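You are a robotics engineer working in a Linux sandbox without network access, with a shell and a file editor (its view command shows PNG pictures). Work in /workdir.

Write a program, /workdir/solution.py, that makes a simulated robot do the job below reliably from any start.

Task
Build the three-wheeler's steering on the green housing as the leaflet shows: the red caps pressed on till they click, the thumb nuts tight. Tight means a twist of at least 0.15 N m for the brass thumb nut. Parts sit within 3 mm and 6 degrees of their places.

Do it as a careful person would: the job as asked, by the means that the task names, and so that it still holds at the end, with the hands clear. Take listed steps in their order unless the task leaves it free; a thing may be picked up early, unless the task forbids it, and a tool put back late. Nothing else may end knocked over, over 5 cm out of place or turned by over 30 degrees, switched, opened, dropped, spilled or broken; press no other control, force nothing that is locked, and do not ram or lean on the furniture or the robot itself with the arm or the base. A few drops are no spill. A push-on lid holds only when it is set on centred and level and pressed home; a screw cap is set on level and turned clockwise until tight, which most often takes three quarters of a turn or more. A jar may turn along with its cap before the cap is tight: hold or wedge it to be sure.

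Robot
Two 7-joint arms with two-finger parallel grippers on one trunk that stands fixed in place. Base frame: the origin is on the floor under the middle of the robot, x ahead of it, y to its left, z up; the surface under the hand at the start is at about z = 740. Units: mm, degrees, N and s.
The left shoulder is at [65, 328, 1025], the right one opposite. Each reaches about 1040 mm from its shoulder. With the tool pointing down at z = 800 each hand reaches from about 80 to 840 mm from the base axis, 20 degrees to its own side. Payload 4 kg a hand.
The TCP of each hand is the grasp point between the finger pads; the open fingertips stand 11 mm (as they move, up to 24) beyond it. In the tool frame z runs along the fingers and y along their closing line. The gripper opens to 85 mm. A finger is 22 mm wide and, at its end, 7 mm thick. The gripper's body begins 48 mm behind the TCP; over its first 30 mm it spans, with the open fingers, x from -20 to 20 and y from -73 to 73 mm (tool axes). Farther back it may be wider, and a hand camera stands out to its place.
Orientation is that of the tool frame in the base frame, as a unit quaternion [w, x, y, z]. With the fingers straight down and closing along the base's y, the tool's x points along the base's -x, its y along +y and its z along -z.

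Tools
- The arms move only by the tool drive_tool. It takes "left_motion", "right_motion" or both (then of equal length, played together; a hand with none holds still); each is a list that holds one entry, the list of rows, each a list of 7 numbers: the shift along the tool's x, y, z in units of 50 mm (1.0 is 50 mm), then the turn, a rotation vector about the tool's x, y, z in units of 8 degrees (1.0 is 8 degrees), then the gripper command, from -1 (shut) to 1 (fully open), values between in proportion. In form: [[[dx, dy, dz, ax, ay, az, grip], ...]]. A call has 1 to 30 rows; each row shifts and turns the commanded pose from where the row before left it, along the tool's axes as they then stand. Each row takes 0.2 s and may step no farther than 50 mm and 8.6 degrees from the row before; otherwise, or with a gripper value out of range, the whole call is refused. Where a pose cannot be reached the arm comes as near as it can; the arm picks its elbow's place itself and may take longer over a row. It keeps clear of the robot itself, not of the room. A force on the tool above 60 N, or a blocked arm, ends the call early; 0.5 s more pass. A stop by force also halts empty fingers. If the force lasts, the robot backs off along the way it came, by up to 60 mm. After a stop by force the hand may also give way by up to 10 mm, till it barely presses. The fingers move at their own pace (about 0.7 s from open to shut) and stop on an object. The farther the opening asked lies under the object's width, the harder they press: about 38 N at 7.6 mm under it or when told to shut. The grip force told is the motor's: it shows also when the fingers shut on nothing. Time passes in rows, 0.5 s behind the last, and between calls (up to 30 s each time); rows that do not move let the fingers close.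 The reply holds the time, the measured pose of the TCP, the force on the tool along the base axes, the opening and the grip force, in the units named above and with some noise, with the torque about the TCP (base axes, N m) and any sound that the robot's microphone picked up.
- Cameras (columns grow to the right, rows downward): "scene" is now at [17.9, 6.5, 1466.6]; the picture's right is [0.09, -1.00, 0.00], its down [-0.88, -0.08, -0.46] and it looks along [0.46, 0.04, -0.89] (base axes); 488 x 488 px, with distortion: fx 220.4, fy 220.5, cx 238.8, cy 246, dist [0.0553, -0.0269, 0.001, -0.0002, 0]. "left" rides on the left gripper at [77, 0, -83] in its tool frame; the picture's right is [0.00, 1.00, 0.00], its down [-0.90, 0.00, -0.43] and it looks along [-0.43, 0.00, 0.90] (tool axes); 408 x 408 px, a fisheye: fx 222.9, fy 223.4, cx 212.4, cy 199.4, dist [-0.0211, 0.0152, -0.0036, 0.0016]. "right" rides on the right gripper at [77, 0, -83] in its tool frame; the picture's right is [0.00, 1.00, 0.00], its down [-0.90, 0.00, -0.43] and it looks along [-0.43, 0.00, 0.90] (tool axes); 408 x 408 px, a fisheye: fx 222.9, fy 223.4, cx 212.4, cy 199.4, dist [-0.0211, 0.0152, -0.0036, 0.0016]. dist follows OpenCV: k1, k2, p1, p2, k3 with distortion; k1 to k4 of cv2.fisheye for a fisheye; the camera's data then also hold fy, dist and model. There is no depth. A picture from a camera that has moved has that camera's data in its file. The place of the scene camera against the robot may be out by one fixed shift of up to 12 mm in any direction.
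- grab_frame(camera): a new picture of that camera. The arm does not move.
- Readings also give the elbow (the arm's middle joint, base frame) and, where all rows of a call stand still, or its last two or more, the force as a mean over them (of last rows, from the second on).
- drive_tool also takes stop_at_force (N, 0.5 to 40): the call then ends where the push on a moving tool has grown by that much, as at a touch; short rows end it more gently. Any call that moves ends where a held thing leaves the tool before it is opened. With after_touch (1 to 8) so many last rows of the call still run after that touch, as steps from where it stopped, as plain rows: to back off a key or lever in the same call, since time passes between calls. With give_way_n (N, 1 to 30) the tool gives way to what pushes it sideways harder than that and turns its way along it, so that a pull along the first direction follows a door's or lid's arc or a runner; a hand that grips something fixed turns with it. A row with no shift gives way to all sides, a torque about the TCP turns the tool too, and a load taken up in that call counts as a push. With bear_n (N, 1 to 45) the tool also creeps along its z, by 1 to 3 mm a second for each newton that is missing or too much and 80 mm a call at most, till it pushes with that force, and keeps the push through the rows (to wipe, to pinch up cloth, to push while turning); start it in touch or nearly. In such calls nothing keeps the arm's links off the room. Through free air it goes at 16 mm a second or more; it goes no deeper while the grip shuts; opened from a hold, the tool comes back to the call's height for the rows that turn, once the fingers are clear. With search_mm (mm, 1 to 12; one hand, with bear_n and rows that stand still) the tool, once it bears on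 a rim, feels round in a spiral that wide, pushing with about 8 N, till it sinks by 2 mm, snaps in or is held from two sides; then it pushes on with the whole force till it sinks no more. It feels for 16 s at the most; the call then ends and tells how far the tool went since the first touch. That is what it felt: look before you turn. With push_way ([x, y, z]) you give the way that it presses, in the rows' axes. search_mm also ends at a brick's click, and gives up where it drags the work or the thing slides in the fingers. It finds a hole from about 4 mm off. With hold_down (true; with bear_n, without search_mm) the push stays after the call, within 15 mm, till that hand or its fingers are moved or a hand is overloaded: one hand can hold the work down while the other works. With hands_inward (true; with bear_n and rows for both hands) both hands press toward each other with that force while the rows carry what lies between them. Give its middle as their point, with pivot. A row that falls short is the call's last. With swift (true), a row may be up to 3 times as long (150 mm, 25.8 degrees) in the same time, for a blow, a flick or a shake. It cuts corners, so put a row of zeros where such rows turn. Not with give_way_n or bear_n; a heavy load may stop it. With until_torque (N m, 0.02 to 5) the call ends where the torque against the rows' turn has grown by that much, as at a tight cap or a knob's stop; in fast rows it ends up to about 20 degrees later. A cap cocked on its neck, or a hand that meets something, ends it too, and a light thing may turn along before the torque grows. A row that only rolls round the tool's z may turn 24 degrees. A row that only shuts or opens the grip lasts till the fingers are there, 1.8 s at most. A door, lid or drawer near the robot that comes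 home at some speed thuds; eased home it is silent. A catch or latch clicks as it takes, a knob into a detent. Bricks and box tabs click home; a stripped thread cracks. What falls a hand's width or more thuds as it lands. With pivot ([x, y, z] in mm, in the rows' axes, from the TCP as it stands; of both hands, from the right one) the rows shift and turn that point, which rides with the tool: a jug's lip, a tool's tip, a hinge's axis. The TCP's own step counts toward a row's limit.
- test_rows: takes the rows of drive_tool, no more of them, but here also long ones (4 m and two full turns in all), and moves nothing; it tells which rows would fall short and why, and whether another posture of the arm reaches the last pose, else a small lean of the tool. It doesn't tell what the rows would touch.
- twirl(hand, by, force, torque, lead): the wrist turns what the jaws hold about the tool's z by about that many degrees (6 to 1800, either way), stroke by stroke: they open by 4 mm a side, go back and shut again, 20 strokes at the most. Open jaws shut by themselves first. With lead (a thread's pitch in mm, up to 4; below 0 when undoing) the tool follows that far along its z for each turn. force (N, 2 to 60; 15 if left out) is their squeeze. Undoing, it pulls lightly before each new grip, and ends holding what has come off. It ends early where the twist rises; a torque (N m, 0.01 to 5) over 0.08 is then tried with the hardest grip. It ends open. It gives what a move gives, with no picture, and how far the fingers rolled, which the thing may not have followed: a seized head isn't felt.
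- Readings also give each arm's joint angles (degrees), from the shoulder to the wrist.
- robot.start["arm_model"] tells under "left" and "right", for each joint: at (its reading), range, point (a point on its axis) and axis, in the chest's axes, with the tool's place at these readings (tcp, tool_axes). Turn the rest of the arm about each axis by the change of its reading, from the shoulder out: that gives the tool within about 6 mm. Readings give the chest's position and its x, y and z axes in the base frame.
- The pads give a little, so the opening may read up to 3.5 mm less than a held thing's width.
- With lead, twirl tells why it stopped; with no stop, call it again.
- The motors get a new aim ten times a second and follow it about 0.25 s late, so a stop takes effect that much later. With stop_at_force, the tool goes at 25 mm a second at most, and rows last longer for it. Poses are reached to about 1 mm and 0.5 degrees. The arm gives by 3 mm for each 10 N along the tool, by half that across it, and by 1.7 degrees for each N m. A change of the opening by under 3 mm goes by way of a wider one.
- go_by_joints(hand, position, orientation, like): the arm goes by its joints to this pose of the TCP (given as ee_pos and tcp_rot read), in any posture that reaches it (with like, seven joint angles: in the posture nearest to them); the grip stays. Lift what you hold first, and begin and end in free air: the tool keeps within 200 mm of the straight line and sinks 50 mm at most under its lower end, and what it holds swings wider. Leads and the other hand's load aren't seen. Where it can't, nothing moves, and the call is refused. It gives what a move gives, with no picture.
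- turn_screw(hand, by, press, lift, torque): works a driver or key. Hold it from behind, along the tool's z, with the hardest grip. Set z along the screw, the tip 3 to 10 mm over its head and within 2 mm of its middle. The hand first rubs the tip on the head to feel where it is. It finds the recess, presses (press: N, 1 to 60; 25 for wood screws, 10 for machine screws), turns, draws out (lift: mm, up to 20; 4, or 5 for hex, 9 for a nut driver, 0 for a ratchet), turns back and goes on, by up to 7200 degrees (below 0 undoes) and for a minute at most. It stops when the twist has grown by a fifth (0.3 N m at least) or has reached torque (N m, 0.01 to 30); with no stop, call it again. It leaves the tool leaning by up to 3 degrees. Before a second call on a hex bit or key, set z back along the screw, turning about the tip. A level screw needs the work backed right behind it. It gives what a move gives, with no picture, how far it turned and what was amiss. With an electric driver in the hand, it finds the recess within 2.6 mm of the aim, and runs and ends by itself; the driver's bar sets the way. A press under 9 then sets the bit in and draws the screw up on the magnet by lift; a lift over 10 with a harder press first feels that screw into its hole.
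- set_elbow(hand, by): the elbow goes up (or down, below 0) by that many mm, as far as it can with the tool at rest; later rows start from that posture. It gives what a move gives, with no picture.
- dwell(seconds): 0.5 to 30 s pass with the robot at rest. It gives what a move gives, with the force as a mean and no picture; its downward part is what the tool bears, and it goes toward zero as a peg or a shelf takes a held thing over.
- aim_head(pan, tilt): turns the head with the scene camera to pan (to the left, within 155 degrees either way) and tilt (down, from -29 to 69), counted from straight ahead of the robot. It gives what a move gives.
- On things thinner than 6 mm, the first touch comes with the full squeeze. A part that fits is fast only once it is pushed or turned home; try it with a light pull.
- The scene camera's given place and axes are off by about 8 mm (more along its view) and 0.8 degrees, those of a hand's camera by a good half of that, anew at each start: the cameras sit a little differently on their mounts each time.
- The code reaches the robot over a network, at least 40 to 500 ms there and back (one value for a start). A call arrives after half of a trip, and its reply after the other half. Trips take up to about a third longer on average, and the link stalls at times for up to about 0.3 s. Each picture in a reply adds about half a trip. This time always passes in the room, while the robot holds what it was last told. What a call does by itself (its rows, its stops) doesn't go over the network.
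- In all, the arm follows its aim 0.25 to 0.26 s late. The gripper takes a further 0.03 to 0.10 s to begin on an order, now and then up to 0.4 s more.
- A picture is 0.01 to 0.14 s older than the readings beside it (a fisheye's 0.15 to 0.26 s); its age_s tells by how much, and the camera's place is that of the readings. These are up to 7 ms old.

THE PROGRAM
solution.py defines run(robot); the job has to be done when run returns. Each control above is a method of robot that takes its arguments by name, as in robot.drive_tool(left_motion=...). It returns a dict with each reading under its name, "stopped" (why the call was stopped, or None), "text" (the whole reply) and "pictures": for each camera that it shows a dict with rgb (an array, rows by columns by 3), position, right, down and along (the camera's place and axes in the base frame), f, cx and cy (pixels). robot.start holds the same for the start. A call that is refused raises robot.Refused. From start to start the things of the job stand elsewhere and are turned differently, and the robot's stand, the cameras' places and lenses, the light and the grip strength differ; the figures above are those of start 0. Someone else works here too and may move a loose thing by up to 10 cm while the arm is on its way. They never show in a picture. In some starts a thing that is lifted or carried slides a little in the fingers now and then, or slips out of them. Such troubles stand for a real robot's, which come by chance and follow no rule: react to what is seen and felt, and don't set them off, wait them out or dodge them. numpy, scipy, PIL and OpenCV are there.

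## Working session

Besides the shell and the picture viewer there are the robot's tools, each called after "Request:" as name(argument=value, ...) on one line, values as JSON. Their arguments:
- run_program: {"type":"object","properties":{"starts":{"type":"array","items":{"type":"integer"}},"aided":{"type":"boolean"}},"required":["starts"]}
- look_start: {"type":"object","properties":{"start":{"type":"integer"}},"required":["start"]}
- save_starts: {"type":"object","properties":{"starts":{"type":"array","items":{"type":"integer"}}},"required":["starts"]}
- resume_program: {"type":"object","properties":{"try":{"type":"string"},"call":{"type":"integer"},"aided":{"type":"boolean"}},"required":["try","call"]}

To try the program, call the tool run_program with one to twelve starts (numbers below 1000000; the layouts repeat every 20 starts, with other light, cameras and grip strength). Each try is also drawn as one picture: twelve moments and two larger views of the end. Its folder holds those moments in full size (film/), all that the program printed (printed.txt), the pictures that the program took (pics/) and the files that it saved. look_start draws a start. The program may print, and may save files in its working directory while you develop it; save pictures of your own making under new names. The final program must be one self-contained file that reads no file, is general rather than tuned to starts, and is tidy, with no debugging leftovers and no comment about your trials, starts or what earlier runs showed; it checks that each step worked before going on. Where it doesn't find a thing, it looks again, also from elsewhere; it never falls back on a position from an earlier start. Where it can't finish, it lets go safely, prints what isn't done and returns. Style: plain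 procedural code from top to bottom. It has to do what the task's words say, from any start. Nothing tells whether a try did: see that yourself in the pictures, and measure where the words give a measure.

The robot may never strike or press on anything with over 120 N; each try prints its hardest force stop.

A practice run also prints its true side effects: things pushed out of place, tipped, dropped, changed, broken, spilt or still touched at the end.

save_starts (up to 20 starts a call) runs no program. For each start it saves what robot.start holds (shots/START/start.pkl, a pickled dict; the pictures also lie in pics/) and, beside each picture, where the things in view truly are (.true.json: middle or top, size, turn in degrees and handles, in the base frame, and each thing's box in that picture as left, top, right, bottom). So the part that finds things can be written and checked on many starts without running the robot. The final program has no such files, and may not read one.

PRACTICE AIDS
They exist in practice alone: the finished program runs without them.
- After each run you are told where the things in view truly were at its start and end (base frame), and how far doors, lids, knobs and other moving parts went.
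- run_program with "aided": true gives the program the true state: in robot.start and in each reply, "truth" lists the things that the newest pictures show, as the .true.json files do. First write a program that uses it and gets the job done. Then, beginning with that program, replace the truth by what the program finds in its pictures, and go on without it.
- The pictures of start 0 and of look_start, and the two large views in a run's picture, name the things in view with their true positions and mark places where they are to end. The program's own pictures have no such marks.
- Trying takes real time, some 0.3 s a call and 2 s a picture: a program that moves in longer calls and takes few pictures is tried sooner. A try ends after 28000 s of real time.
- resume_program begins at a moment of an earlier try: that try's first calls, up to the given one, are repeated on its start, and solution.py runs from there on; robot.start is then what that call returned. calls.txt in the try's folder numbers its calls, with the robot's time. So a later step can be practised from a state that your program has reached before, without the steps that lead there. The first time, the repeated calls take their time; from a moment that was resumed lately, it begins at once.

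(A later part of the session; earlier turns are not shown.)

```bash
cd /workdir && ls -la . src dev && wc -l src/* dev/*
```

```text
.:
total 88
drwxr-xr-x  8 agent agent  4096 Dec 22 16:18 .
drwxr-xr-x 22 root  root   4096 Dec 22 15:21 ..
-rw-r--r--  1 agent agent   810 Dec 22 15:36 crop.py
drwxr-xr-x  2 agent agent  4096 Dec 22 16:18 dev
-rw-r--r--  1 agent agent   758 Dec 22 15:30 mont.py
drwxr-xr-x  2 agent agent  4096 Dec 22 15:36 pics
drwxr-xr-x 10 agent agent  4096 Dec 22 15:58 runs
drwxr-xr-x 22 agent agent  4096 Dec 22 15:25 shots
-rw-r--r--  1 agent agent 33434 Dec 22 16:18 solution.py
drwxr-xr-x  2 agent agent  4096 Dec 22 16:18 src
drwxr-xr-x  3 agent agent  4096 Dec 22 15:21 start0
-rw-r--r--  1 agent agent   840 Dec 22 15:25 tab.py

dev:
total 108
drwxr-xr-x 2 agent agent 4096 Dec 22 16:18 .
drwxr-xr-x 8 agent agent 4096 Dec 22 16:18 ..
-rw-r--r-- 1 agent agent 2252 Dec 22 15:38 ba.py
-rw-r--r-- 1 agent agent 7103 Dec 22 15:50 base.py
-rw-r--r-- 1 agent agent  744 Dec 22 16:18 chk.py
-rw-r--r-- 1 agent agent 1919 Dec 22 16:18 collect.py
-rw-r--r-- 1 agent agent 2209 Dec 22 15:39 fit_h.py
-rw-r--r-- 1 agent agent  631 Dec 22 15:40 fit_h2.py
-rw-r--r-- 1 agent agent 1519 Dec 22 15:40 fit_k.py
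-rw-r--r-- 1 agent agent 1491 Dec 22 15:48 fit_k2.py
-rw-r--r-- 1 agent agent  845 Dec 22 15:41 fit_o.py
-rw-r--r-- 1 agent agent  878 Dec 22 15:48 g.py
-rw-r--r-- 1 agent agent 1041 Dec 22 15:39 h.pkl
-rw-r--r-- 1 agent agent 1039 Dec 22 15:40 h2.pkl
-rw-r--r-- 1 agent agent  485 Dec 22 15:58 iktest.py
-rw-r--r-- 1 agent agent  758 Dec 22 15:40 k.pkl
-rw-r--r-- 1 agent agent  637 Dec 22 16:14 room.py
-rw-r--r-- 1 agent agent  570 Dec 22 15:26 t1.py
-rw-r--r-- 1 agent agent 1006 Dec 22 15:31 t2.py
-rw-r--r-- 1 agent agent 1856 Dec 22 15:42 t3.py
-rw-r--r-- 1 agent agent 5471 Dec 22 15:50 t4.py
-rw-r--r-- 1 agent agent 5695 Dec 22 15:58 t5.py
-rw-r--r-- 1 agent agent 6959 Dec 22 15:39 vt.py

src:
total 48
drwxr-xr-x 2 agent agent  4096 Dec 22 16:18 .
drwxr-xr-x 8 agent agent  4096 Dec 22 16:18 ..
-rw-r--r-- 1 agent agent  8696 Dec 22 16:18 p1_shapes.py
-rw-r--r-- 1 agent agent  8284 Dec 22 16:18 p3_motion.py
-rw-r--r-- 1 agent agent 14535 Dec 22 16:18 p4_vision.py
  208 src/p1_shapes.py
  177 src/p3_motion.py
  285 src/p4_vision.py
   39 dev/ba.py
  142 dev/base.py
   12 dev/chk.py
   26 dev/collect.py
   30 dev/fit_h.py
   11 dev/fit_h2.py
   19 dev/fit_k.py
   18 dev/fit_k2.py
   16 dev/fit_o.py
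   15 dev/g.py
    0 dev/h.pkl
    1 dev/h2.pkl
    8 dev/iktest.py
    3 dev/k.pkl
   12 dev/room.py
   13 dev/t1.py
   17 dev/t2.py
   33 dev/t3.py
   78 dev/t4.py
   83 dev/t5.py
  115 dev/vt.py
 1361 total
```

```bash
cd /workdir && cat src/p1_shapes.py src/p3_motion.py
```

```text
"""Build the three-wheeler's steering on the green housing, step by step as the leaflet shows.

Every part is found by fitting its outline to the hand cameras' pictures, picked with a grasp
that is checked for reach and clearance, measured again in the fingers and lowered by touch.

Poses are 4 x 4 matrices in the board's frame: the origin lies on top of the housing midway
between its kingpins, x points away from the robot, y to its left, z up. Units: mm, degrees, N.
"""
from types import SimpleNamespace

import cv2
import numpy as np
from scipy.ndimage import gaussian_filter1d
from scipy.spatial.transform import Rotation

X, Y, Z = np.eye(3)
state = SimpleNamespace()


# ---------------------------------------------------------------- poses

def unit(v):
    v = np.asarray(v, float)
    return v / (np.linalg.norm(v, axis=-1, keepdims=True) + 1e-12)


def turn(axis, degrees=1.0):
    return cv2.Rodrigues(np.radians(degrees) * np.asarray(axis, float))[0]


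def turn_vector(rotation):
    return np.degrees(Rotation.from_matrix(rotation).as_rotvec())


def pose_of(place=(0, 0, 0), rotation=None):
    pose = np.eye(4)
    pose[:3, 3] = place
    if rotation is not None:
        pose[:3, :3] = rotation
    return pose


def inverse(pose):
    return pose_of(-pose[:3, 3] @ pose[:3, :3], pose[:3, :3].T)


def apply(pose, points):
    return np.asarray(points, float) @ pose[:3, :3].T + pose[:3, 3]


def shifted(pose, by):
    return pose_of(pose[:3, 3] + by, pose[:3, :3])


def turned_about(pose, point, rotation):
    return pose_of(point + rotation @ (pose[:3, 3] - point), rotation @ pose[:3, :3])


def distance(a, b):
    return np.linalg.norm(a[:3, 3] - b[:3, 3])


def angle(a, b):
    return np.degrees(np.arccos(np.clip((np.sum(a[:3, :3] * b[:3, :3]) - 1) / 2, -1, 1)))


def up_turn(direction):
    """The shortest rotation that makes this direction point up."""
    direction = unit(direction)
    axis = np.cross(direction, Z) if abs(direction[2]) < 0.999999 else X
    return turn(unit(axis), np.degrees(np.arccos(np.clip(direction[2], -1, 1))))


# ---------------------------------------------------------------- solids
# A solid is a union of convex lumps, each given by its corner points.

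BEARINGS = unit(np.unique(np.round(
    [turn(axis, a) @ np.roll(axis, 1) for axis in (X, Y, Z) for a in np.arange(0, 360, 22.5)]
    + [unit([x, y, z]) for x in (-1, 1) for y in (-1, 1) for z in (-1, 1)], 6) + 0.0, axis=0))


def box(x0, x1, y0, y1, z0, z1):
    return np.array([[x, y, z] for x in (x0, x1) for y in (y0, y1) for z in (z0, z1)], float)


def cylinder(x, y, radius, z0, z1, sides=24):
    a = np.arange(sides) * 2 * np.pi / sides
    return np.vstack([np.c_[x + radius * np.cos(a), y + radius * np.sin(a), np.full(sides, z)]
                      for z in sorted({z0, z1})])


def solid_of(*lumps):
    points = np.vstack(lumps)
    starts = np.cumsum([0] + [len(lump) for lump in lumps[:-1]])
    middles = np.array([(lump.min(0) + lump.max(0)) / 2 for lump in lumps])
    radii = np.array([np.linalg.norm(lump - m, axis=1).max() for lump, m in zip(lumps, middles)])
    return SimpleNamespace(lumps=lumps, points=points, starts=starts, middles=middles, radii=radii,
                           bounds=np.maximum.reduceat(points @ BEARINGS.T, starts))


def gap(solid, pose, other, other_pose, sweep=(0, 0, 0)):
    """The least clearance between two solids while the first one shifts by `sweep`."""
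    relative = inverse(other_pose) @ pose
    sweep = np.asarray(sweep, float) @ other_pose[:3, :3]
    middles = apply(relative, solid.middles) @ BEARINGS.T + np.minimum(BEARINGS @ sweep, 0)
    rough = (middles[:, None] - other.bounds).max(2) - solid.radii[:, None]
    if rough.min() > 15:
        return rough.min()
    axes = relative[:3, :3].T
    across = unit(np.cross(axes[:, None], np.eye(3)).reshape(9, 3) + 1e-9)
    ways = np.vstack([BEARINGS, BEARINGS @ axes, across, -across])
    low = np.minimum.reduceat(ways @ apply(relative, solid.points).T, solid.starts, axis=1)
    high = np.maximum.reduceat(ways @ other.points.T, other.starts, axis=1)
    low += np.minimum(ways @ sweep, 0)[:, None]
    return (low[:, :, None] - high[:, None]).max(0).min()


def clearance(solid, pose, things, sweep=(0, 0, 0)):
    return min([gap(solid, pose, other, at, sweep) for other, at in things], default=99.0)


def hidden(eye, points, things, margin=1.0):
    """Which points have one of the things between them and the eye."""
    result = np.zeros(len(points), bool)
    if not len(points):
        return result
    for solid, pose in things:
        back = inverse(pose)
        start, ends = apply(back, eye) @ BEARINGS.T, apply(back, points) @ BEARINGS.T
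        near = (np.minimum(start, ends.min(0)) < solid.bounds + margin).all(1)
        run = ends - start
        for bounds in solid.bounds[near]:
            share = (bounds + margin - start) / (run + 1e-9)
            enter = np.where(run < 0, share, 0).max(1)
            leave = np.where(run > 0, share, 1).min(1)
            result |= enter < np.minimum(leave, 0.975)
    return result


def housing_deck():
    corners = [(20.1, 70.1), (-40.9, 70.1), (-73.2, 50.8)]
    rim = np.vstack([cylinder(x, s * y, 14.5, 0, 0) for x, y in corners for s in (1, -1)])
    rim = cv2.convexHull(rim[:, :2].astype(np.float32))[:, 0]
    return np.array([[x, y, z] for x, y in rim for z in (-7.3, -0.3)], float)


def tyre(y, z):
    rings = [cylinder(0, 0, 38 + 12 * np.cos(a), 12 * np.sin(a), 12 * np.sin(a), 40)
             for a in np.radians(np.arange(-90, 91, 18))]
    return np.vstack(rings)[:, [0, 2, 1]] + [0, y, z]


TABLE_Z, BOARD_Z = -52.0, -40.0
SIDES = (1, -1)
DECK = solid_of(housing_deck(), box(20, 89.5, -31.9, 31.9, -7.3, -0.3))
FITTINGS = solid_of(
    box(-61.3, -58.7, -34.3, 34.3, 0, 7), box(-41.3, -38.7, -34.3, 34.3, 0, 7),
    *[lump for s in SIDES for lump in (
        cylinder(0, 68 * s, 4, 0, 42, 8), cylinder(0, 32 * s, 8, 0, 28.5, 8),
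        cylinder(0, 32 * s, 3, 28.5, 47, 8), box(-61, -39, 31.7 * s, 34.3 * s, 0, 7),
        box(-84.5, -70.8, 14 * s, 23.3 * s, 0, 12))])
BOARD = solid_of(
    box(-120, 180, -380, 380, TABLE_Z, BOARD_Z), box(-101, 48, -55, 55, BOARD_Z, -3.5),
    *[lump for s in SIDES for lump in (
        cylinder(105, 265 * s, 9, BOARD_Z, 0, 8), cylinder(105, 265 * s, 4, 0, 20, 8),
        box(124, 156, 101 + 45 * s, 109 + 45 * s, BOARD_Z, -23),
        box(118, 162, -109 + 45 * s, -101 + 45 * s, BOARD_Z, -30),
        *[cylinder(-70, y * s, 7, BOARD_Z, -32, 8) for y in (195, 255, 315)])])
TABLE = solid_of(box(-400, 400, -900, 600, -100, TABLE_Z))
LEAFLET = solid_of(np.array([[x, y, z] for x, z in ((195, TABLE_Z), (318, 215), (390, 215), (390, TABLE_Z))
                             for y in (-211, 211)], float))
WALLS = solid_of(box(-900, 500, 600, 900, -100, 900), box(400, 700, -900, 900, -100, 900))


def fingertip(opening):
    """How far the fingertips stand beyond the TCP at this opening."""
    return np.sqrt(57.15 ** 2 - (opening / 2 - 6) ** 2) - 32.85


def hand_solids(opening):
    """The fingers' ends and the rest of the hand, in the tool's frame."""
    key = round(opening)
    if key not in state.hand_solids:
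        y, tip = key / 2, fingertip(key)
        fingers, rest = [], []
        for s in SIDES:
            fingers += [box(-11, 11, s * y, s * (y + 7), tip - 38, tip),
                        box(-7.5, 7.5, s * (y + 6), s * (y + 13), tip - 38, tip - 7.5),
                        box(-14, 14, s * (y + 1), s * (y + 14), tip - 52, tip - 37)]
            rest.append(np.vstack([box(-19.5, 19.5, s * (y + 6), s * (y + 14), tip - 52, tip - 40),
                                   box(-8, 8, s * (y + 14), s * (y + 31), tip - 56, tip - 43),
                                   box(-8, 8, s * 40, s * (65 + y / 5), -80, -62),
                                   box(-19.5, 19.5, s * 8, s * 20, -85, -75)]))
        rest += [np.vstack([box(-15, 15, -18, 18, -50, -48), box(-20, 20, -42, 42, -100, -80)]),
                 cylinder(0, 0, 42, -350, -97, 12), box(-57, -28, -20, 20, -120, -78),
                 box(64, 101, -17, 17, -118, -80), box(30, 82, -46, 46, -165, -140)]
        state.hand_solids[key] = solid_of(*fingers), solid_of(*rest)
    return state.hand_solids[key]


def surroundings(*but):
    """Everything known to stand in the room as (solid, pose), except these parts."""
    things = [(solid, np.eye(4)) for solid in (TABLE, BOARD, LEAFLET, WALLS, *state.cloth)]
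    things += [(DECK, state.housing), (FITTINGS, state.housing)]
    return things + [(part.solid, part.pose) for part in state.parts
                     if part.pose is not None and not any(part is other for other in but)]


# ---------------------------------------------------------------- the arms

def make_arm(name, side):
    """Work out the arm's measures by turning the maker's model to its zero posture."""
    model = state.robot.start["arm_model"][name]
    moved, points, axes = pose_of(state.robot.start["chest position"]), [], []
    for at, point, axis in zip(model["at"], model["point"], model["axis"]):
        points.append(apply(moved, point))
        axes.append(moved[:3, :3] @ axis)
        moved = moved @ turned_about(np.eye(4), np.array(point), turn(unit(axis), -at))
    heights = [points[1][2], points[3][2], points[5][2], apply(moved, model["tcp"])[2]]
    arm = SimpleNamespace(name=name, side=side, shoulder=np.array([*points[0][:2], heights[0]]),
                          links=np.diff(heights), signs=np.sign(np.sum(axes, axis=1)),
                          board=np.eye(4), opening=85.0, lens=None, lens_turn=np.eye(3), tint=np.ones(3))
    arm.aim = tool_pose(arm)
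    return arm


def tool_pose(arm):
    w, x, y, z = state.reading[arm.name + "_tcp_rot"]
    rotation = Rotation.from_quat([x, y, z, w]).as_matrix()
    return inverse(arm.board) @ pose_of(state.reading[arm.name + "_ee_pos"], rotation)


def opening_of(arm):
    return state.reading[arm.name + "_opening"]


def joints_of(arm):
    return np.array(state.reading[arm.name + "_joint angles"]) * arm.signs


def set_board(arm, board):
    """Take `board`, a pose in the present frame, as the board's frame from now on."""
    arm.board = arm.board @ board
    arm.aim = inverse(board) @ arm.aim


def wrist_from_shoulder(arm, pose):
    return pose[:3, 3] - pose[:3, 2] * arm.links[2] - apply(inverse(arm.board), arm.shoulder)


def joints_for(arm, pose):
    """The joint angles that reach this pose with the elbow straight up."""
    upper, fore, _ = arm.links
    wrist = arm.board[:3, :3] @ wrist_from_shoulder(arm, pose)
    span = np.clip(np.linalg.norm(wrist), 150, upper + fore - 0.1)
    swing = np.degrees(np.arctan2(wrist[1], wrist[0]))
    lean = np.degrees(np.arccos(unit(wrist)[2])
                      - np.arccos((upper ** 2 + span ** 2 - fore ** 2) / (2 * upper * span)))
    bend = np.degrees(np.arccos((span ** 2 - upper ** 2 - fore ** 2) / (2 * upper * fore)))
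    m = (turn(Z, swing) @ turn(Y, lean + bend)).T @ arm.board[:3, :3] @ pose[:3, :3] * [-1, -1, 1]
    return np.array([swing, lean, 0, bend, *np.degrees(
        [np.arctan2(m[1, 2], m[0, 2]), np.arccos(np.clip(m[2, 2], -1, 1)), np.arctan2(m[2, 1], -m[2, 0])])])


def pose_for(arm, joints):
    pose = pose_of(arm.shoulder)
    for joint, axis, length in zip(joints, (Z, Y) * 4, (0, 0, arm.links[0], 0, arm.links[1], 0, arm.links[2])):
        pose = pose @ pose_of(length * Z, turn(axis, joint))
    return inverse(arm.board) @ pose


def strain(arm, pose):
    """0 for a pose in easy reach, up to 1 near the arm's limits, infinite beyond them."""
    q = joints_for(arm, pose)
    room = min(q[3] - 20, 136 - q[3], 115 - abs(q[4]), q[5] - 14, 110 - q[5], 158 - abs(q[6]))
    return np.inf if room < 0 else max(0.0, 1 - room / 12)


def within_reach(arm, pose):
    """The pose, drawn level toward the shoulder as far as the arm's length asks."""
    wrist = wrist_from_shoulder(arm, pose)
    level = np.sqrt(max((arm.links[0] + arm.links[1] - 12) ** 2 - wrist[2] ** 2, 1))
    return shifted(pose, -unit(wrist * [1, 1, 0]) * max(0, np.hypot(*wrist[:2]) - level))


def drive(arm, poses, step=45.0, pause=0, openings=None, **options):
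    """Move through these poses in straight lines. False if the robot stopped on the way."""
    rows, aims = [], [arm.aim]
    for pose, opening in zip(poses, openings or [arm.opening] * len(poses)):
        start = aims[-1]
        shift, roll = pose[:3, 3] - start[:3, 3], turn_vector(start[:3, :3].T @ pose[:3, :3])
        count = int(max(np.linalg.norm(shift) / step, np.linalg.norm(roll) / 8.4)) + 1
        for _ in range(count):
            move = shift @ aims[-1][:3, :3] / count
            rows.append([*move / 50, *roll / count / 8, np.clip(opening / 42.5 - 1, -1, 1)])
            aims.append(aims[-1] @ pose_of(move, turn(roll / count)))
        arm.opening = opening
    rows += [[0] * 6 + rows[-1][6:]] * pause
    aims += aims[-1:] * pause
    for first in range(0, len(rows), 30):
        motion = {arm.name + "_motion": [np.array(rows[first:first + 30], float).tolist()]}
        state.reading = state.robot.drive_tool(**motion, **options)
        state.sounds += [line for line in state.reading["text"].splitlines() if line.startswith("heard")]
        arm.aim, now = aims[min(first + 30, len(rows))], tool_pose(arm)
        if "lies on the row's line" in (state.reading["stopped"] or ""):
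            way = unit(arm.aim[:3, 3] - aims[first][:3, 3])
            arm.aim = shifted(arm.aim, way * (way @ (now[:3, 3] - arm.aim[:3, 3])))
        astray = distance(arm.aim, now) > 5 or angle(arm.aim, now) > 2
        if astray or "bear_n" in options or "measured one" in (state.reading["stopped"] or ""):
            arm.aim = now
        if astray or state.reading["stopped"]:
            return False
    return True


def set_fingers(arm, opening):
    drive(arm, [arm.aim], openings=[float(np.clip(opening, 0, 85))])


def feel(arm, pose, force=5.0, step=4.0):
    """Move slowly toward a pose. False if the hand touched something first."""
    return drive(arm, [pose], step, stop_at_force=force)


def settle(arm, pose, tolerance=0.35):
    """Correct the aim until the measured TCP is at the pose; the joints stick a little."""
    for _ in range(4):
        error = pose[:3, 3] - tool_pose(arm)[:3, 3]
        if (np.hypot(*error[:2]) < tolerance and abs(error[2]) < 0.7) or distance(arm.aim, pose) > 4:
            return
        drive(arm, [shifted(arm.aim, 0.7 * error)])


def set_posture(arm, pose):
    """Go to a pose in free air by the joints, ending with the elbow straight up."""
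    target = arm.board @ pose
    x, y, z, w = Rotation.from_matrix(target[:3, :3]).as_quat().tolist()
    try:
        state.reading = state.robot.go_by_joints(
            hand=arm.name, position=target[:3, 3].tolist(), orientation=[w, x, y, z],
            like=(joints_for(arm, pose) * arm.signs).tolist())
    except state.robot.Refused:
        return False
    arrived = distance(tool_pose(arm), pose) < 3
    arm.aim = pose if arrived else tool_pose(arm)
    return arrived


def swing(arm, start, end):
    """Poses along an even turn of the joints, never sinking below the straight line."""
    q0, q1 = joints_for(arm, start), joints_for(arm, end)
    count = int(max(np.abs(q1 - q0).max() / 7.5, distance(start, end) / 40)) + 1
    path = []
    for share in np.arange(1, count) / count:
        pose = pose_for(arm, q0 + share * (q1 - q0))
        pose[2, 3] = start[2, 3] + share * (end[2, 3] - start[2, 3])
        path.append(within_reach(arm, pose))
    return path + [end]


def travel(arm, goal, held=None):
    """Bring the hand, and the part it holds, to a pose in free air by the lowest clear way."""
    other = state.arms[-arm.side]
    if goal is not arm.home and distance(other.aim, other.home) > 30:
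        travel(other, other.home)
    things = surroundings(held)
    load = [(solid, np.eye(4)) for solid in hand_solids(max(arm.opening, opening_of(arm)))]
    load += [(held.solid, held.hold)] if held else []
    best = None
    for height, back in ((TABLE_Z, 0), (70, 0), (110, 0), (150, 0), (190, 0), (190, 70), (240, 140)):
        ends = [within_reach(arm, shifted(pose, [-back * (pose[0, 3] > -100), -back * (pose[1, 3] > 350),
                                                 max(0, height - pose[2, 3])])) for pose in (arm.aim, goal)]
        path = swing(arm, *ends)
        room = min([clearance(solid, pose @ at, things) for pose in path[:-1] for solid, at in load], default=99)
        if best is None or room > best[0]:
            best = room, [ends[0], *path, goal]
        if room > 14:
            break
    if drive(arm, best[1], pause=1) and abs(joints_of(arm)[2]) < 35:
        return True
    feel(arm, within_reach(arm, shifted(arm.aim, max(0, 170 - arm.aim[2, 3]) * Z)), 15)
    above = within_reach(arm, shifted(goal, max(0, 170 - goal[2, 3]) * Z))
    return set_posture(arm, above) and drive(arm, [goal], pause=2)
```

```bash
cd /workdir && cat src/p4_vision.py dev/collect.py dev/chk.py
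```

```text
# ---------------------------------------------------------------- pictures

def ramp(value, low, high):
    return np.clip((value - low) / (high - low), 0, 1)


def colour_map(view, colour):
    """For each pixel, from 0 to 1, how well it has this colour."""
    if colour not in view.maps:
        smooth = cv2.GaussianBlur(view.rgb, (0, 0), 0.6) * view.arm.tint.astype(np.float32) / 255
        hue, vivid, bright = cv2.split(cv2.cvtColor(smooth, cv2.COLOR_RGB2HSV))
        if colour == "black":
            view.maps[colour] = ramp(bright, 0.42, 0.3) * ramp(vivid, 0.45, 0.3)
        elif colour == "pale":
            view.maps[colour] = ramp(bright, 0.25, 0.35) * ramp(vivid, 0.26, 0.16)
        else:
            middle, spread, least = HUES[colour]
            off = np.abs((hue - middle + 180) % 360 - 180)
            view.maps[colour] = (ramp(off, spread + 3, spread - 3) * ramp(vivid, least - 0.06, least + 0.06)
                                 * ramp(bright, 0.08, 0.16))
    return view.maps[colour]


def place_camera(view):
    """Work out where the camera was, from the hand's readings and the camera's mount."""
    back = inverse(view.arm.board)
    view.tool = back @ view.raw_tool
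    view.pose = back @ pose_of(view.raw_tool[:3, 3] + view.axes @ view.arm.lens, view.axes @ view.arm.lens_turn)
    view.eye = view.pose[:3, 3]


def take_view(arm):
    picture = state.robot.grab_frame(camera=arm.name)["pictures"][arm.name]
    axes = Rotation.from_matrix(np.array([picture[k] for k in ("right", "down", "along")]).T).as_matrix()
    view = SimpleNamespace(arm=arm, rgb=np.asarray(picture["rgb"], np.float32), maps={}, axes=axes,
                           raw_tool=arm.board @ tool_pose(arm), opening=opening_of(arm),
                           focal=np.array([picture["f"], picture["fy"]]),
                           centre=np.array([picture["cx"], picture["cy"]]), dist=np.array(picture["dist"]))
    if arm.lens is None:
        arm.lens = (np.array(picture["position"]) - view.raw_tool[:3, 3]) @ axes
    place_camera(view)
    return view


def bulge(view, off_axis):
    return np.polyval([*view.dist[::-1], 1], off_axis ** 2)


def project(view, points):
    local = (points - view.eye) @ view.pose[:3, :3]
    radius = np.hypot(local[..., 0], local[..., 1]) + 1e-9
    off_axis = np.minimum(np.arctan2(radius, local[..., 2]), 1.4)
    return view.centre + view.focal * local[..., :2] * (off_axis * bulge(view, off_axis) / radius)[..., None]


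def rays(view, pixels):
    flat = (pixels - view.centre) / view.focal
    radius = off_axis = np.linalg.norm(flat, axis=-1, keepdims=True) + 1e-9
    for _ in range(4):
        off_axis = radius / bulge(view, off_axis)
    return np.concatenate([flat / radius * np.sin(off_axis), np.cos(off_axis)], -1) @ view.pose[:3, :3].T


def sample(image, pixels, how=cv2.INTER_LINEAR):
    return cv2.remap(image, pixels.astype(np.float32), None, how)


def in_sight(view, points, things):
    """Which points the picture shows, clear of its rim, of the hand and of these things."""
    half = view.rgb.shape[0] / 2
    seen = np.linalg.norm(project(view, points) - half, axis=1) < half - 4
    things = things + [(solid, view.tool) for solid in hand_solids(view.opening)]
    seen[seen] = ~hidden(view.eye, points[seen], things)
    return seen


# ---------------------------------------------------------------- fitting outlines

def outline(view, solid, pose, spacing):
    """Points on the solid's outline as this camera sees it, and the outline's direction there."""
    points = apply(pose, solid.points)
    local = (points - view.eye) @ up_turn(points.mean(0) - view.eye).T
    flat = local[:, :2] / np.maximum(local[:, 2:], 1) * view.focal[0]
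    hulls = [start + cv2.convexHull(flat[start:start + len(lump)].astype(np.float32), returnPoints=False)[:, 0]
             for start, lump in zip(solid.starts, solid.lumps)]
    hulls = [(hull, np.roll(hull, -1)) for hull in hulls]
    places, ways = [], []
    for a, b in hulls:
        lengths = np.linalg.norm(flat[b] - flat[a], axis=1)
        ends = np.cumsum(lengths)
        along = np.arange(spacing / 2, ends[-1], spacing)
        k = np.searchsorted(ends, along)
        share = ((ends[k] - along) / lengths[k])[:, None]
        spot = local[a[k]] * share + local[b[k]] * (1 - share)
        spot = spot[:, :2] / np.maximum(spot[:, 2:], 1) * view.focal[0]
        keep = np.ones(len(k), bool)
        for c, d in hulls:
            if c is not a:
                outward = unit((flat[d] - flat[c])[:, ::-1] * [1, -1])
                keep &= (spot @ outward.T - np.sum(flat[c] * outward, axis=1)).max(1) > 1
        places.append((points[a[k]] * share + points[b[k]] * (1 - share))[keep])
        ways.append(unit(points[b[k]] - points[a[k]])[keep])
    return np.vstack(places), np.vstack(ways)


def match_edges(view, looks, pose, things, reach):
    """Seek the picture's edge across each outline point, up to `reach` pixels to either side.

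    Each row holds the point (3), how its shift moves it outward in the picture (3), how far
    outward the edge lies, and whether there is one.
    """
    rows = [np.zeros((0, 8))]
    for colour, solid in looks:
        points, ways = outline(view, solid, pose, 2.0 if reach < 4 else 3.5)
        seen = in_sight(view, points, things + [(other, pose) for _, other in looks if other is not solid])
        if not seen.any():
            continue
        points, ways = points[seen], ways[seen]
        pixels = project(view, points)
        change = project(view, points[:, None] + 0.1 * np.eye(3)) * 10 - pixels[:, None] * 10
        along = unit(np.einsum("nk,nkp->np", ways, change))
        outward = along[:, ::-1] * [1, -1]
        steps = np.arange(-reach - 3, reach + 3.1, 0.5)
        line = pixels[:, None] + outward[:, None] * steps[:, None]
        profile = sum(sample(view.rgb, line + along[:, None] * d, cv2.INTER_CUBIC) for d in (-0.5, 0.5))
        contrast = np.linalg.norm(gaussian_filter1d(profile, 1.0, axis=1, order=1), axis=2)
        own = sample(colour_map(view, colour), line)
        drop = np.maximum(own[:, 3:-9], own[:, :-12]) - np.minimum(own[:, 9:-3], own[:, 12:])
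        before, here, after = contrast[:, 5:-7], contrast[:, 6:-6], contrast[:, 7:-5]
        merit = (here * drop * (drop > 0.3) * (here >= before) * (here >= after)
                 * np.exp(-0.5 * (steps[6:-6] / reach) ** 2))
        best = np.arange(len(points)), merit.argmax(1)
        fine = 0.25 * (before - after)[best] / np.minimum((before - 2 * here + after)[best], -1e-6)
        rows.append(np.c_[points, np.einsum("nkp,np->nk", change, outward),
                          steps[6:-6][best[1]] + np.clip(fine, -0.3, 0.3), merit[best] > 2])
    return np.vstack(rows)


def edge_equations(edges, centre, reach):
    """Weighted linear equations for the shift and the turn about `centre` that close the misfits."""
    weight = edges[:, 7] / np.sqrt(1 + (edges[:, 6] / max(0.5, reach / 3)) ** 2)
    slopes = np.c_[edges[:, 3:6], np.radians(np.cross(edges[:, :3] - centre, edges[:, 3:6]))]
    return slopes * weight[:, None], edges[:, 6] * weight


def support(views, looks, pose, things):
    """The share of the visible outline that has a matching edge in the pictures."""
    edges = np.vstack([match_edges(view, looks, pose, things, 2) for view in views])
    return np.sum(edges[:, 7] * np.exp(-0.5 * (edges[:, 6] / 0.9) ** 2)) / max(len(edges), 12)


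def fit(views, looks, pose, things, slack, reaches=(6, 4, 3, 2, 2), axes=np.eye(3)):
    """Move a pose until its outline lies on the pictures' edges; gives the pose and its support.

    `slack` tells how far it may well be off, along the three axes and about them.
    """
    to_board = np.kron(np.eye(2), axes) * slack
    moved = np.zeros(6)
    for reach in reaches:
        edges = np.vstack([match_edges(view, looks, pose, things, reach) for view in views])
        centre = apply(pose, looks[0][1].middles[0])
        for _ in range(3):
            slopes, misfits = edge_equations(edges, centre, reach)
            slopes = slopes @ to_board
            step = np.linalg.solve(slopes.T @ slopes + np.eye(6), slopes.T @ misfits - moved)
            moved += step
            shift, roll = np.split(to_board @ step, 2)
            edges[:, 6] -= np.sum(edges[:, 3:6] * (shift + np.cross(np.radians(roll), edges[:, :3] - centre)), axis=1)
            pose = shifted(turned_about(pose, centre, turn(roll)), shift)
    return pose, support(views, looks, pose, things)


def best_fit(views, looks, guesses, things, slack, reach=10):
    """Fit from many guesses, carrying on with the better ones only."""
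    fits = [fit(views, looks, guess, things, slack, (reach, reach, 4)) for guess in guesses]
    fits.sort(key=lambda found: -found[1])
    return max((fit(views, looks, pose, things, slack) for pose, _ in fits[:3]), key=lambda found: found[1])


# ---------------------------------------------------------------- the housing and the cameras' mounts

HOUSING_LOOKS = [("green", DECK)]
HUES = {"green": (105, 35, 0.25), "pink": (335, 17, 0.3), "blue": (220, 25, 0.3), "teal": (185, 25, 0.25),
        "yellow": (48, 10, 0.68), "orange": (26, 11, 0.72), "brass": (41, 11, 0.62), "red": (2, 12, 0.55)}
LEVEL = np.array([20, 20, 0.3, 0.2, 0.2, 30])
FREE = np.array([20, 20, 20, 40, 40, 40])


def spot_housing():
    """Roughly where the housing is in the base frame: the head camera's largest bright green patch."""
    for pan, tilt in ((0, 52), (25, 52), (-25, 52), (0, 35)):
        state.reading = state.robot.aim_head(pan=pan, tilt=tilt)
        picture = state.robot.grab_frame(camera="scene")["pictures"]["scene"]
        red, green, blue = cv2.split(cv2.GaussianBlur(np.asarray(picture["rgb"], np.float32), (0, 0), 1))
        mask = ((green > 1.2 * red) & (green > 1.7 * blue) & (green > 30)).astype(np.uint8)
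        _, _, stats, middles = cv2.connectedComponentsWithStats(mask)
        lens = np.array([[picture["f"], 0, picture["cx"]], [0, picture["fy"], picture["cy"]], [0, 0, 1]])
        for k in 1 + np.argsort(-stats[1:, cv2.CC_STAT_AREA]):
            u, v = cv2.undistortPoints(middles[k].reshape(1, 1, 2), lens, np.array(picture["dist"])).ravel()
            ray = np.array([u, v, 1]) @ [picture["right"], picture["down"], picture["along"]]
            depth = (740 - TABLE_Z - picture["position"][2]) / ray[2]
            area = stats[k, cv2.CC_STAT_AREA] * (depth / picture["f"]) ** 2 / abs(ray[2])
            if depth > 0 and 14000 < area < 34000:
                return np.array(picture["position"]) + depth * ray
    return None


def camera_pose(target, away, heading, pitch):
    """The tool's pose whose camera looks at the target from this far, heading this way and pitched down."""
    rotation = turn(Z, heading) @ turn(Y, 115.5 + pitch)
    return pose_of(target - rotation @ (np.array([77, 0, -83]) + away * np.array([-0.43, 0, 0.903])), rotation)


def look(arm, target, away, heading, pitch):
    """A view of the target, from the nearest place to the wished one that is clear and in reach."""
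    things = surroundings()
    changes = [(dh, dp, da) for dh in range(-180, 180, 15) for dp in range(-30, 50, 8) for da in (0, 40, 90, 160)]
    for dh, dp, da in sorted(changes, key=lambda c: abs(c[0]) / 2 + abs(c[1]) + c[2] / 3):
        pose = camera_pose(np.array(target, float), away + da, heading + dh, pitch + dp)
        if strain(arm, pose) < 0.8 and min(clearance(s, pose, things) for s in hand_solids(85)) > 18:
            arm.opening = 85.0
            travel(arm, pose)
            break
    return take_view(arm)


def blobs(view, colour, height):
    """The picture's patches of a colour, as their place at this height and their area in mm2."""
    mask = (colour_map(view, colour) > 0.5).astype(np.uint8)
    _, _, stats, middles = cv2.connectedComponentsWithStats(mask)
    found = []
    for ray, area in zip(rays(view, middles[1:]), stats[1:, cv2.CC_STAT_AREA]):
        if ray[2] < -0.3 and area > 8:
            depth = (height - view.eye[2]) / ray[2]
            found.append((view.eye + depth * ray, area * (depth / view.focal[0]) ** 2))
    return found


def calibrate(arm):
    """Find the board's frame and the hand camera's true mount together, from views all round the housing."""
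    views = [look(arm, (0, 0, 0), away, -arm.side * heading, pitch)
             for away, heading, pitch in ((240, 90, 85), (210, 90, 42), (210, 135, 65), (220, 190, 95), (230, 250, 80))]
    patches = [patch for patch in blobs(views[0], "green", 0) if np.hypot(*patch[0][:2]) < 120]
    if not patches:
        return []
    middle = max(patches, key=lambda patch: patch[1])[0]
    guesses = [pose_of(middle, turn(Z, yaw)) @ pose_of(10 * X) for yaw in range(-45, 46, 15)]
    housing, _ = best_fit(views[:1], HOUSING_LOOKS, guesses, [], [20, 20, 20, 0, 0, 30], 16)
    set_board(arm, housing)
    things = [(FITTINGS, np.eye(4)), (BOARD, np.eye(4))]
    for reach in (14, 10, 6, 4, 3, 2, 2, 2):
        slopes, misfits = [0.2 * np.eye(10)], [np.zeros(10)]
        for view in views:
            place_camera(view)
            edges = match_edges(view, HOUSING_LOOKS, np.eye(4), things, reach)
            of_housing, misfit = edge_equations(edges, np.zeros(3), reach)
            of_camera, _ = edge_equations(edges, view.eye, reach)
            slopes.append(np.c_[of_housing[:, [0, 1, 2, 5]], -of_camera @ np.kron(np.eye(2), view.axes)])
            misfits.append(misfit)
        step = np.linalg.lstsq(np.vstack(slopes), np.hstack(misfits), rcond=None)[0]
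        set_board(arm, pose_of(step[:3], turn(Z, step[3])))
        arm.lens, arm.lens_turn = arm.lens + step[4:7], turn(step[7:]) @ arm.lens_turn
    for view in views:
        place_camera(view)
    return views if support(views, HOUSING_LOOKS, np.eye(4), things) > 0.5 else []


def overview(arm):
    """Views that cover this arm's half of the table."""
    return [look(arm, (x, y * arm.side, TABLE_Z), 330, 180, pitch)
            for x, y, pitch in ((40, 200, 92), (40, 420, 92), (-150, 420, 66), (-150, 170, 66))]


def home_pose(arm):
    """Where the hand waits, clear of the work and of the other arm."""
    return inverse(arm.board) @ pose_of([340, 340 * arm.side, 1000], turn(Z, -130 * arm.side) @ turn(Y, 180))


def wake(robot):
    state.robot, state.reading = robot, robot.start
    state.parts, state.cloth, state.sounds, state.hand_solids = [], [], [], {}
    state.housing = np.eye(4)
    state.arms = {1: make_arm("left", 1), -1: make_arm("right", -1)}


import pickle, time
def pack(v, tag):
    return dict(tag=tag, side=v.arm.side, rgb=v.rgb.astype(np.uint8), **{k: getattr(v, k) for k in ('axes', 'raw_tool', 'opening', 'focal', 'centre', 'dist')})
def run(robot):
    np.set_printoptions(suppress=True, precision=2)
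    wake(robot); out = []; log = []
    _travel = globals()['travel']
    def tr(arm, goal, held=None):
        t = time.process_time(); ok = _travel(arm, goal, held)
        log.append(f"travel {arm.name} {goal[:3,3]} {ok} t{state.reading['time']} dq{(joints_of(arm)-joints_for(arm,goal)).round()} err {distance(goal,tool_pose(arm)):.1f} cpu {time.process_time()-t:.1f}"); return ok
    globals()['travel'] = tr
    for arm in state.arms.values(): log.append(str(set_posture(arm, home_pose(arm))))
    p = spot_housing(); log.append(str(p))
    for arm in state.arms.values(): set_board(arm, pose_of(p)); arm.home = home_pose(arm)
    truth = {(t['name'], tuple(t['centre'])): t for t in robot.start['truth'] + robot.grab_frame(camera='scene')['truth'] if 'centre' in t}
    for arm in state.arms.values():
        views = calibrate(arm); arm.home = home_pose(arm)
        log.append(f'{len(views)} {arm.board[:3,3]} {turn_vector(arm.board[:3,:3])} {arm.lens} {turn_vector(arm.lens_turn)}')
        out += [pack(v, 'cal') for v in views] + [pack(v, 'over') for v in overview(arm)]
        for (name, c), t in truth.items():
            c = apply(inverse(arm.board), c)
            if c[1] * arm.side > 0 and ('knuckle' in name or t['tilt'] > 5 or 'rod' in name):
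                for h, pt in ((110, 55), (180, 85), (250, 55)):
                    out.append(pack(look(arm, c, 210 if 'knuckle' in name else 190, -h * arm.side, pt), name))
    pickle.dump(dict(views=out, truth=list(truth.values()), start={k: v for k, v in robot.start.items() if k != 'pictures'}, arms=state.arms), open('data.pkl', 'wb'))
    open('log.txt', 'w').write('\n'.join(log))
exec(open('solution.py').read())
np.set_printoptions(suppress=True, precision=1)
for s in range(20):
    st=pickle.load(open(f'shots/{s}/start.pkl','rb'))
    rb=SimpleNamespace(start=st,aim_head=lambda **k:st,grab_frame=lambda **k:st)
    wake(rb); print(spot_housing(),end=' ')
for arm in state.arms.values():
    print(arm.links,arm.signs,distance(pose_for(arm,joints_of(arm)),arm.aim),angle(pose_for(arm,joints_of(arm)),arm.aim)); h=home_pose(arm); q=joints_for(arm,h); print(q,distance(pose_for(arm,q),h),angle(pose_for(arm,q),h))
print(camera_pose(np.zeros(3),200,0,64.5),len(BEARINGS))
t=time.time()
for i in range(100): c=[clearance(s,camera_pose(np.zeros(3),200,0,64.5),surroundings()) for s in hand_solids(85)]
print(c,time.time()-t)
```

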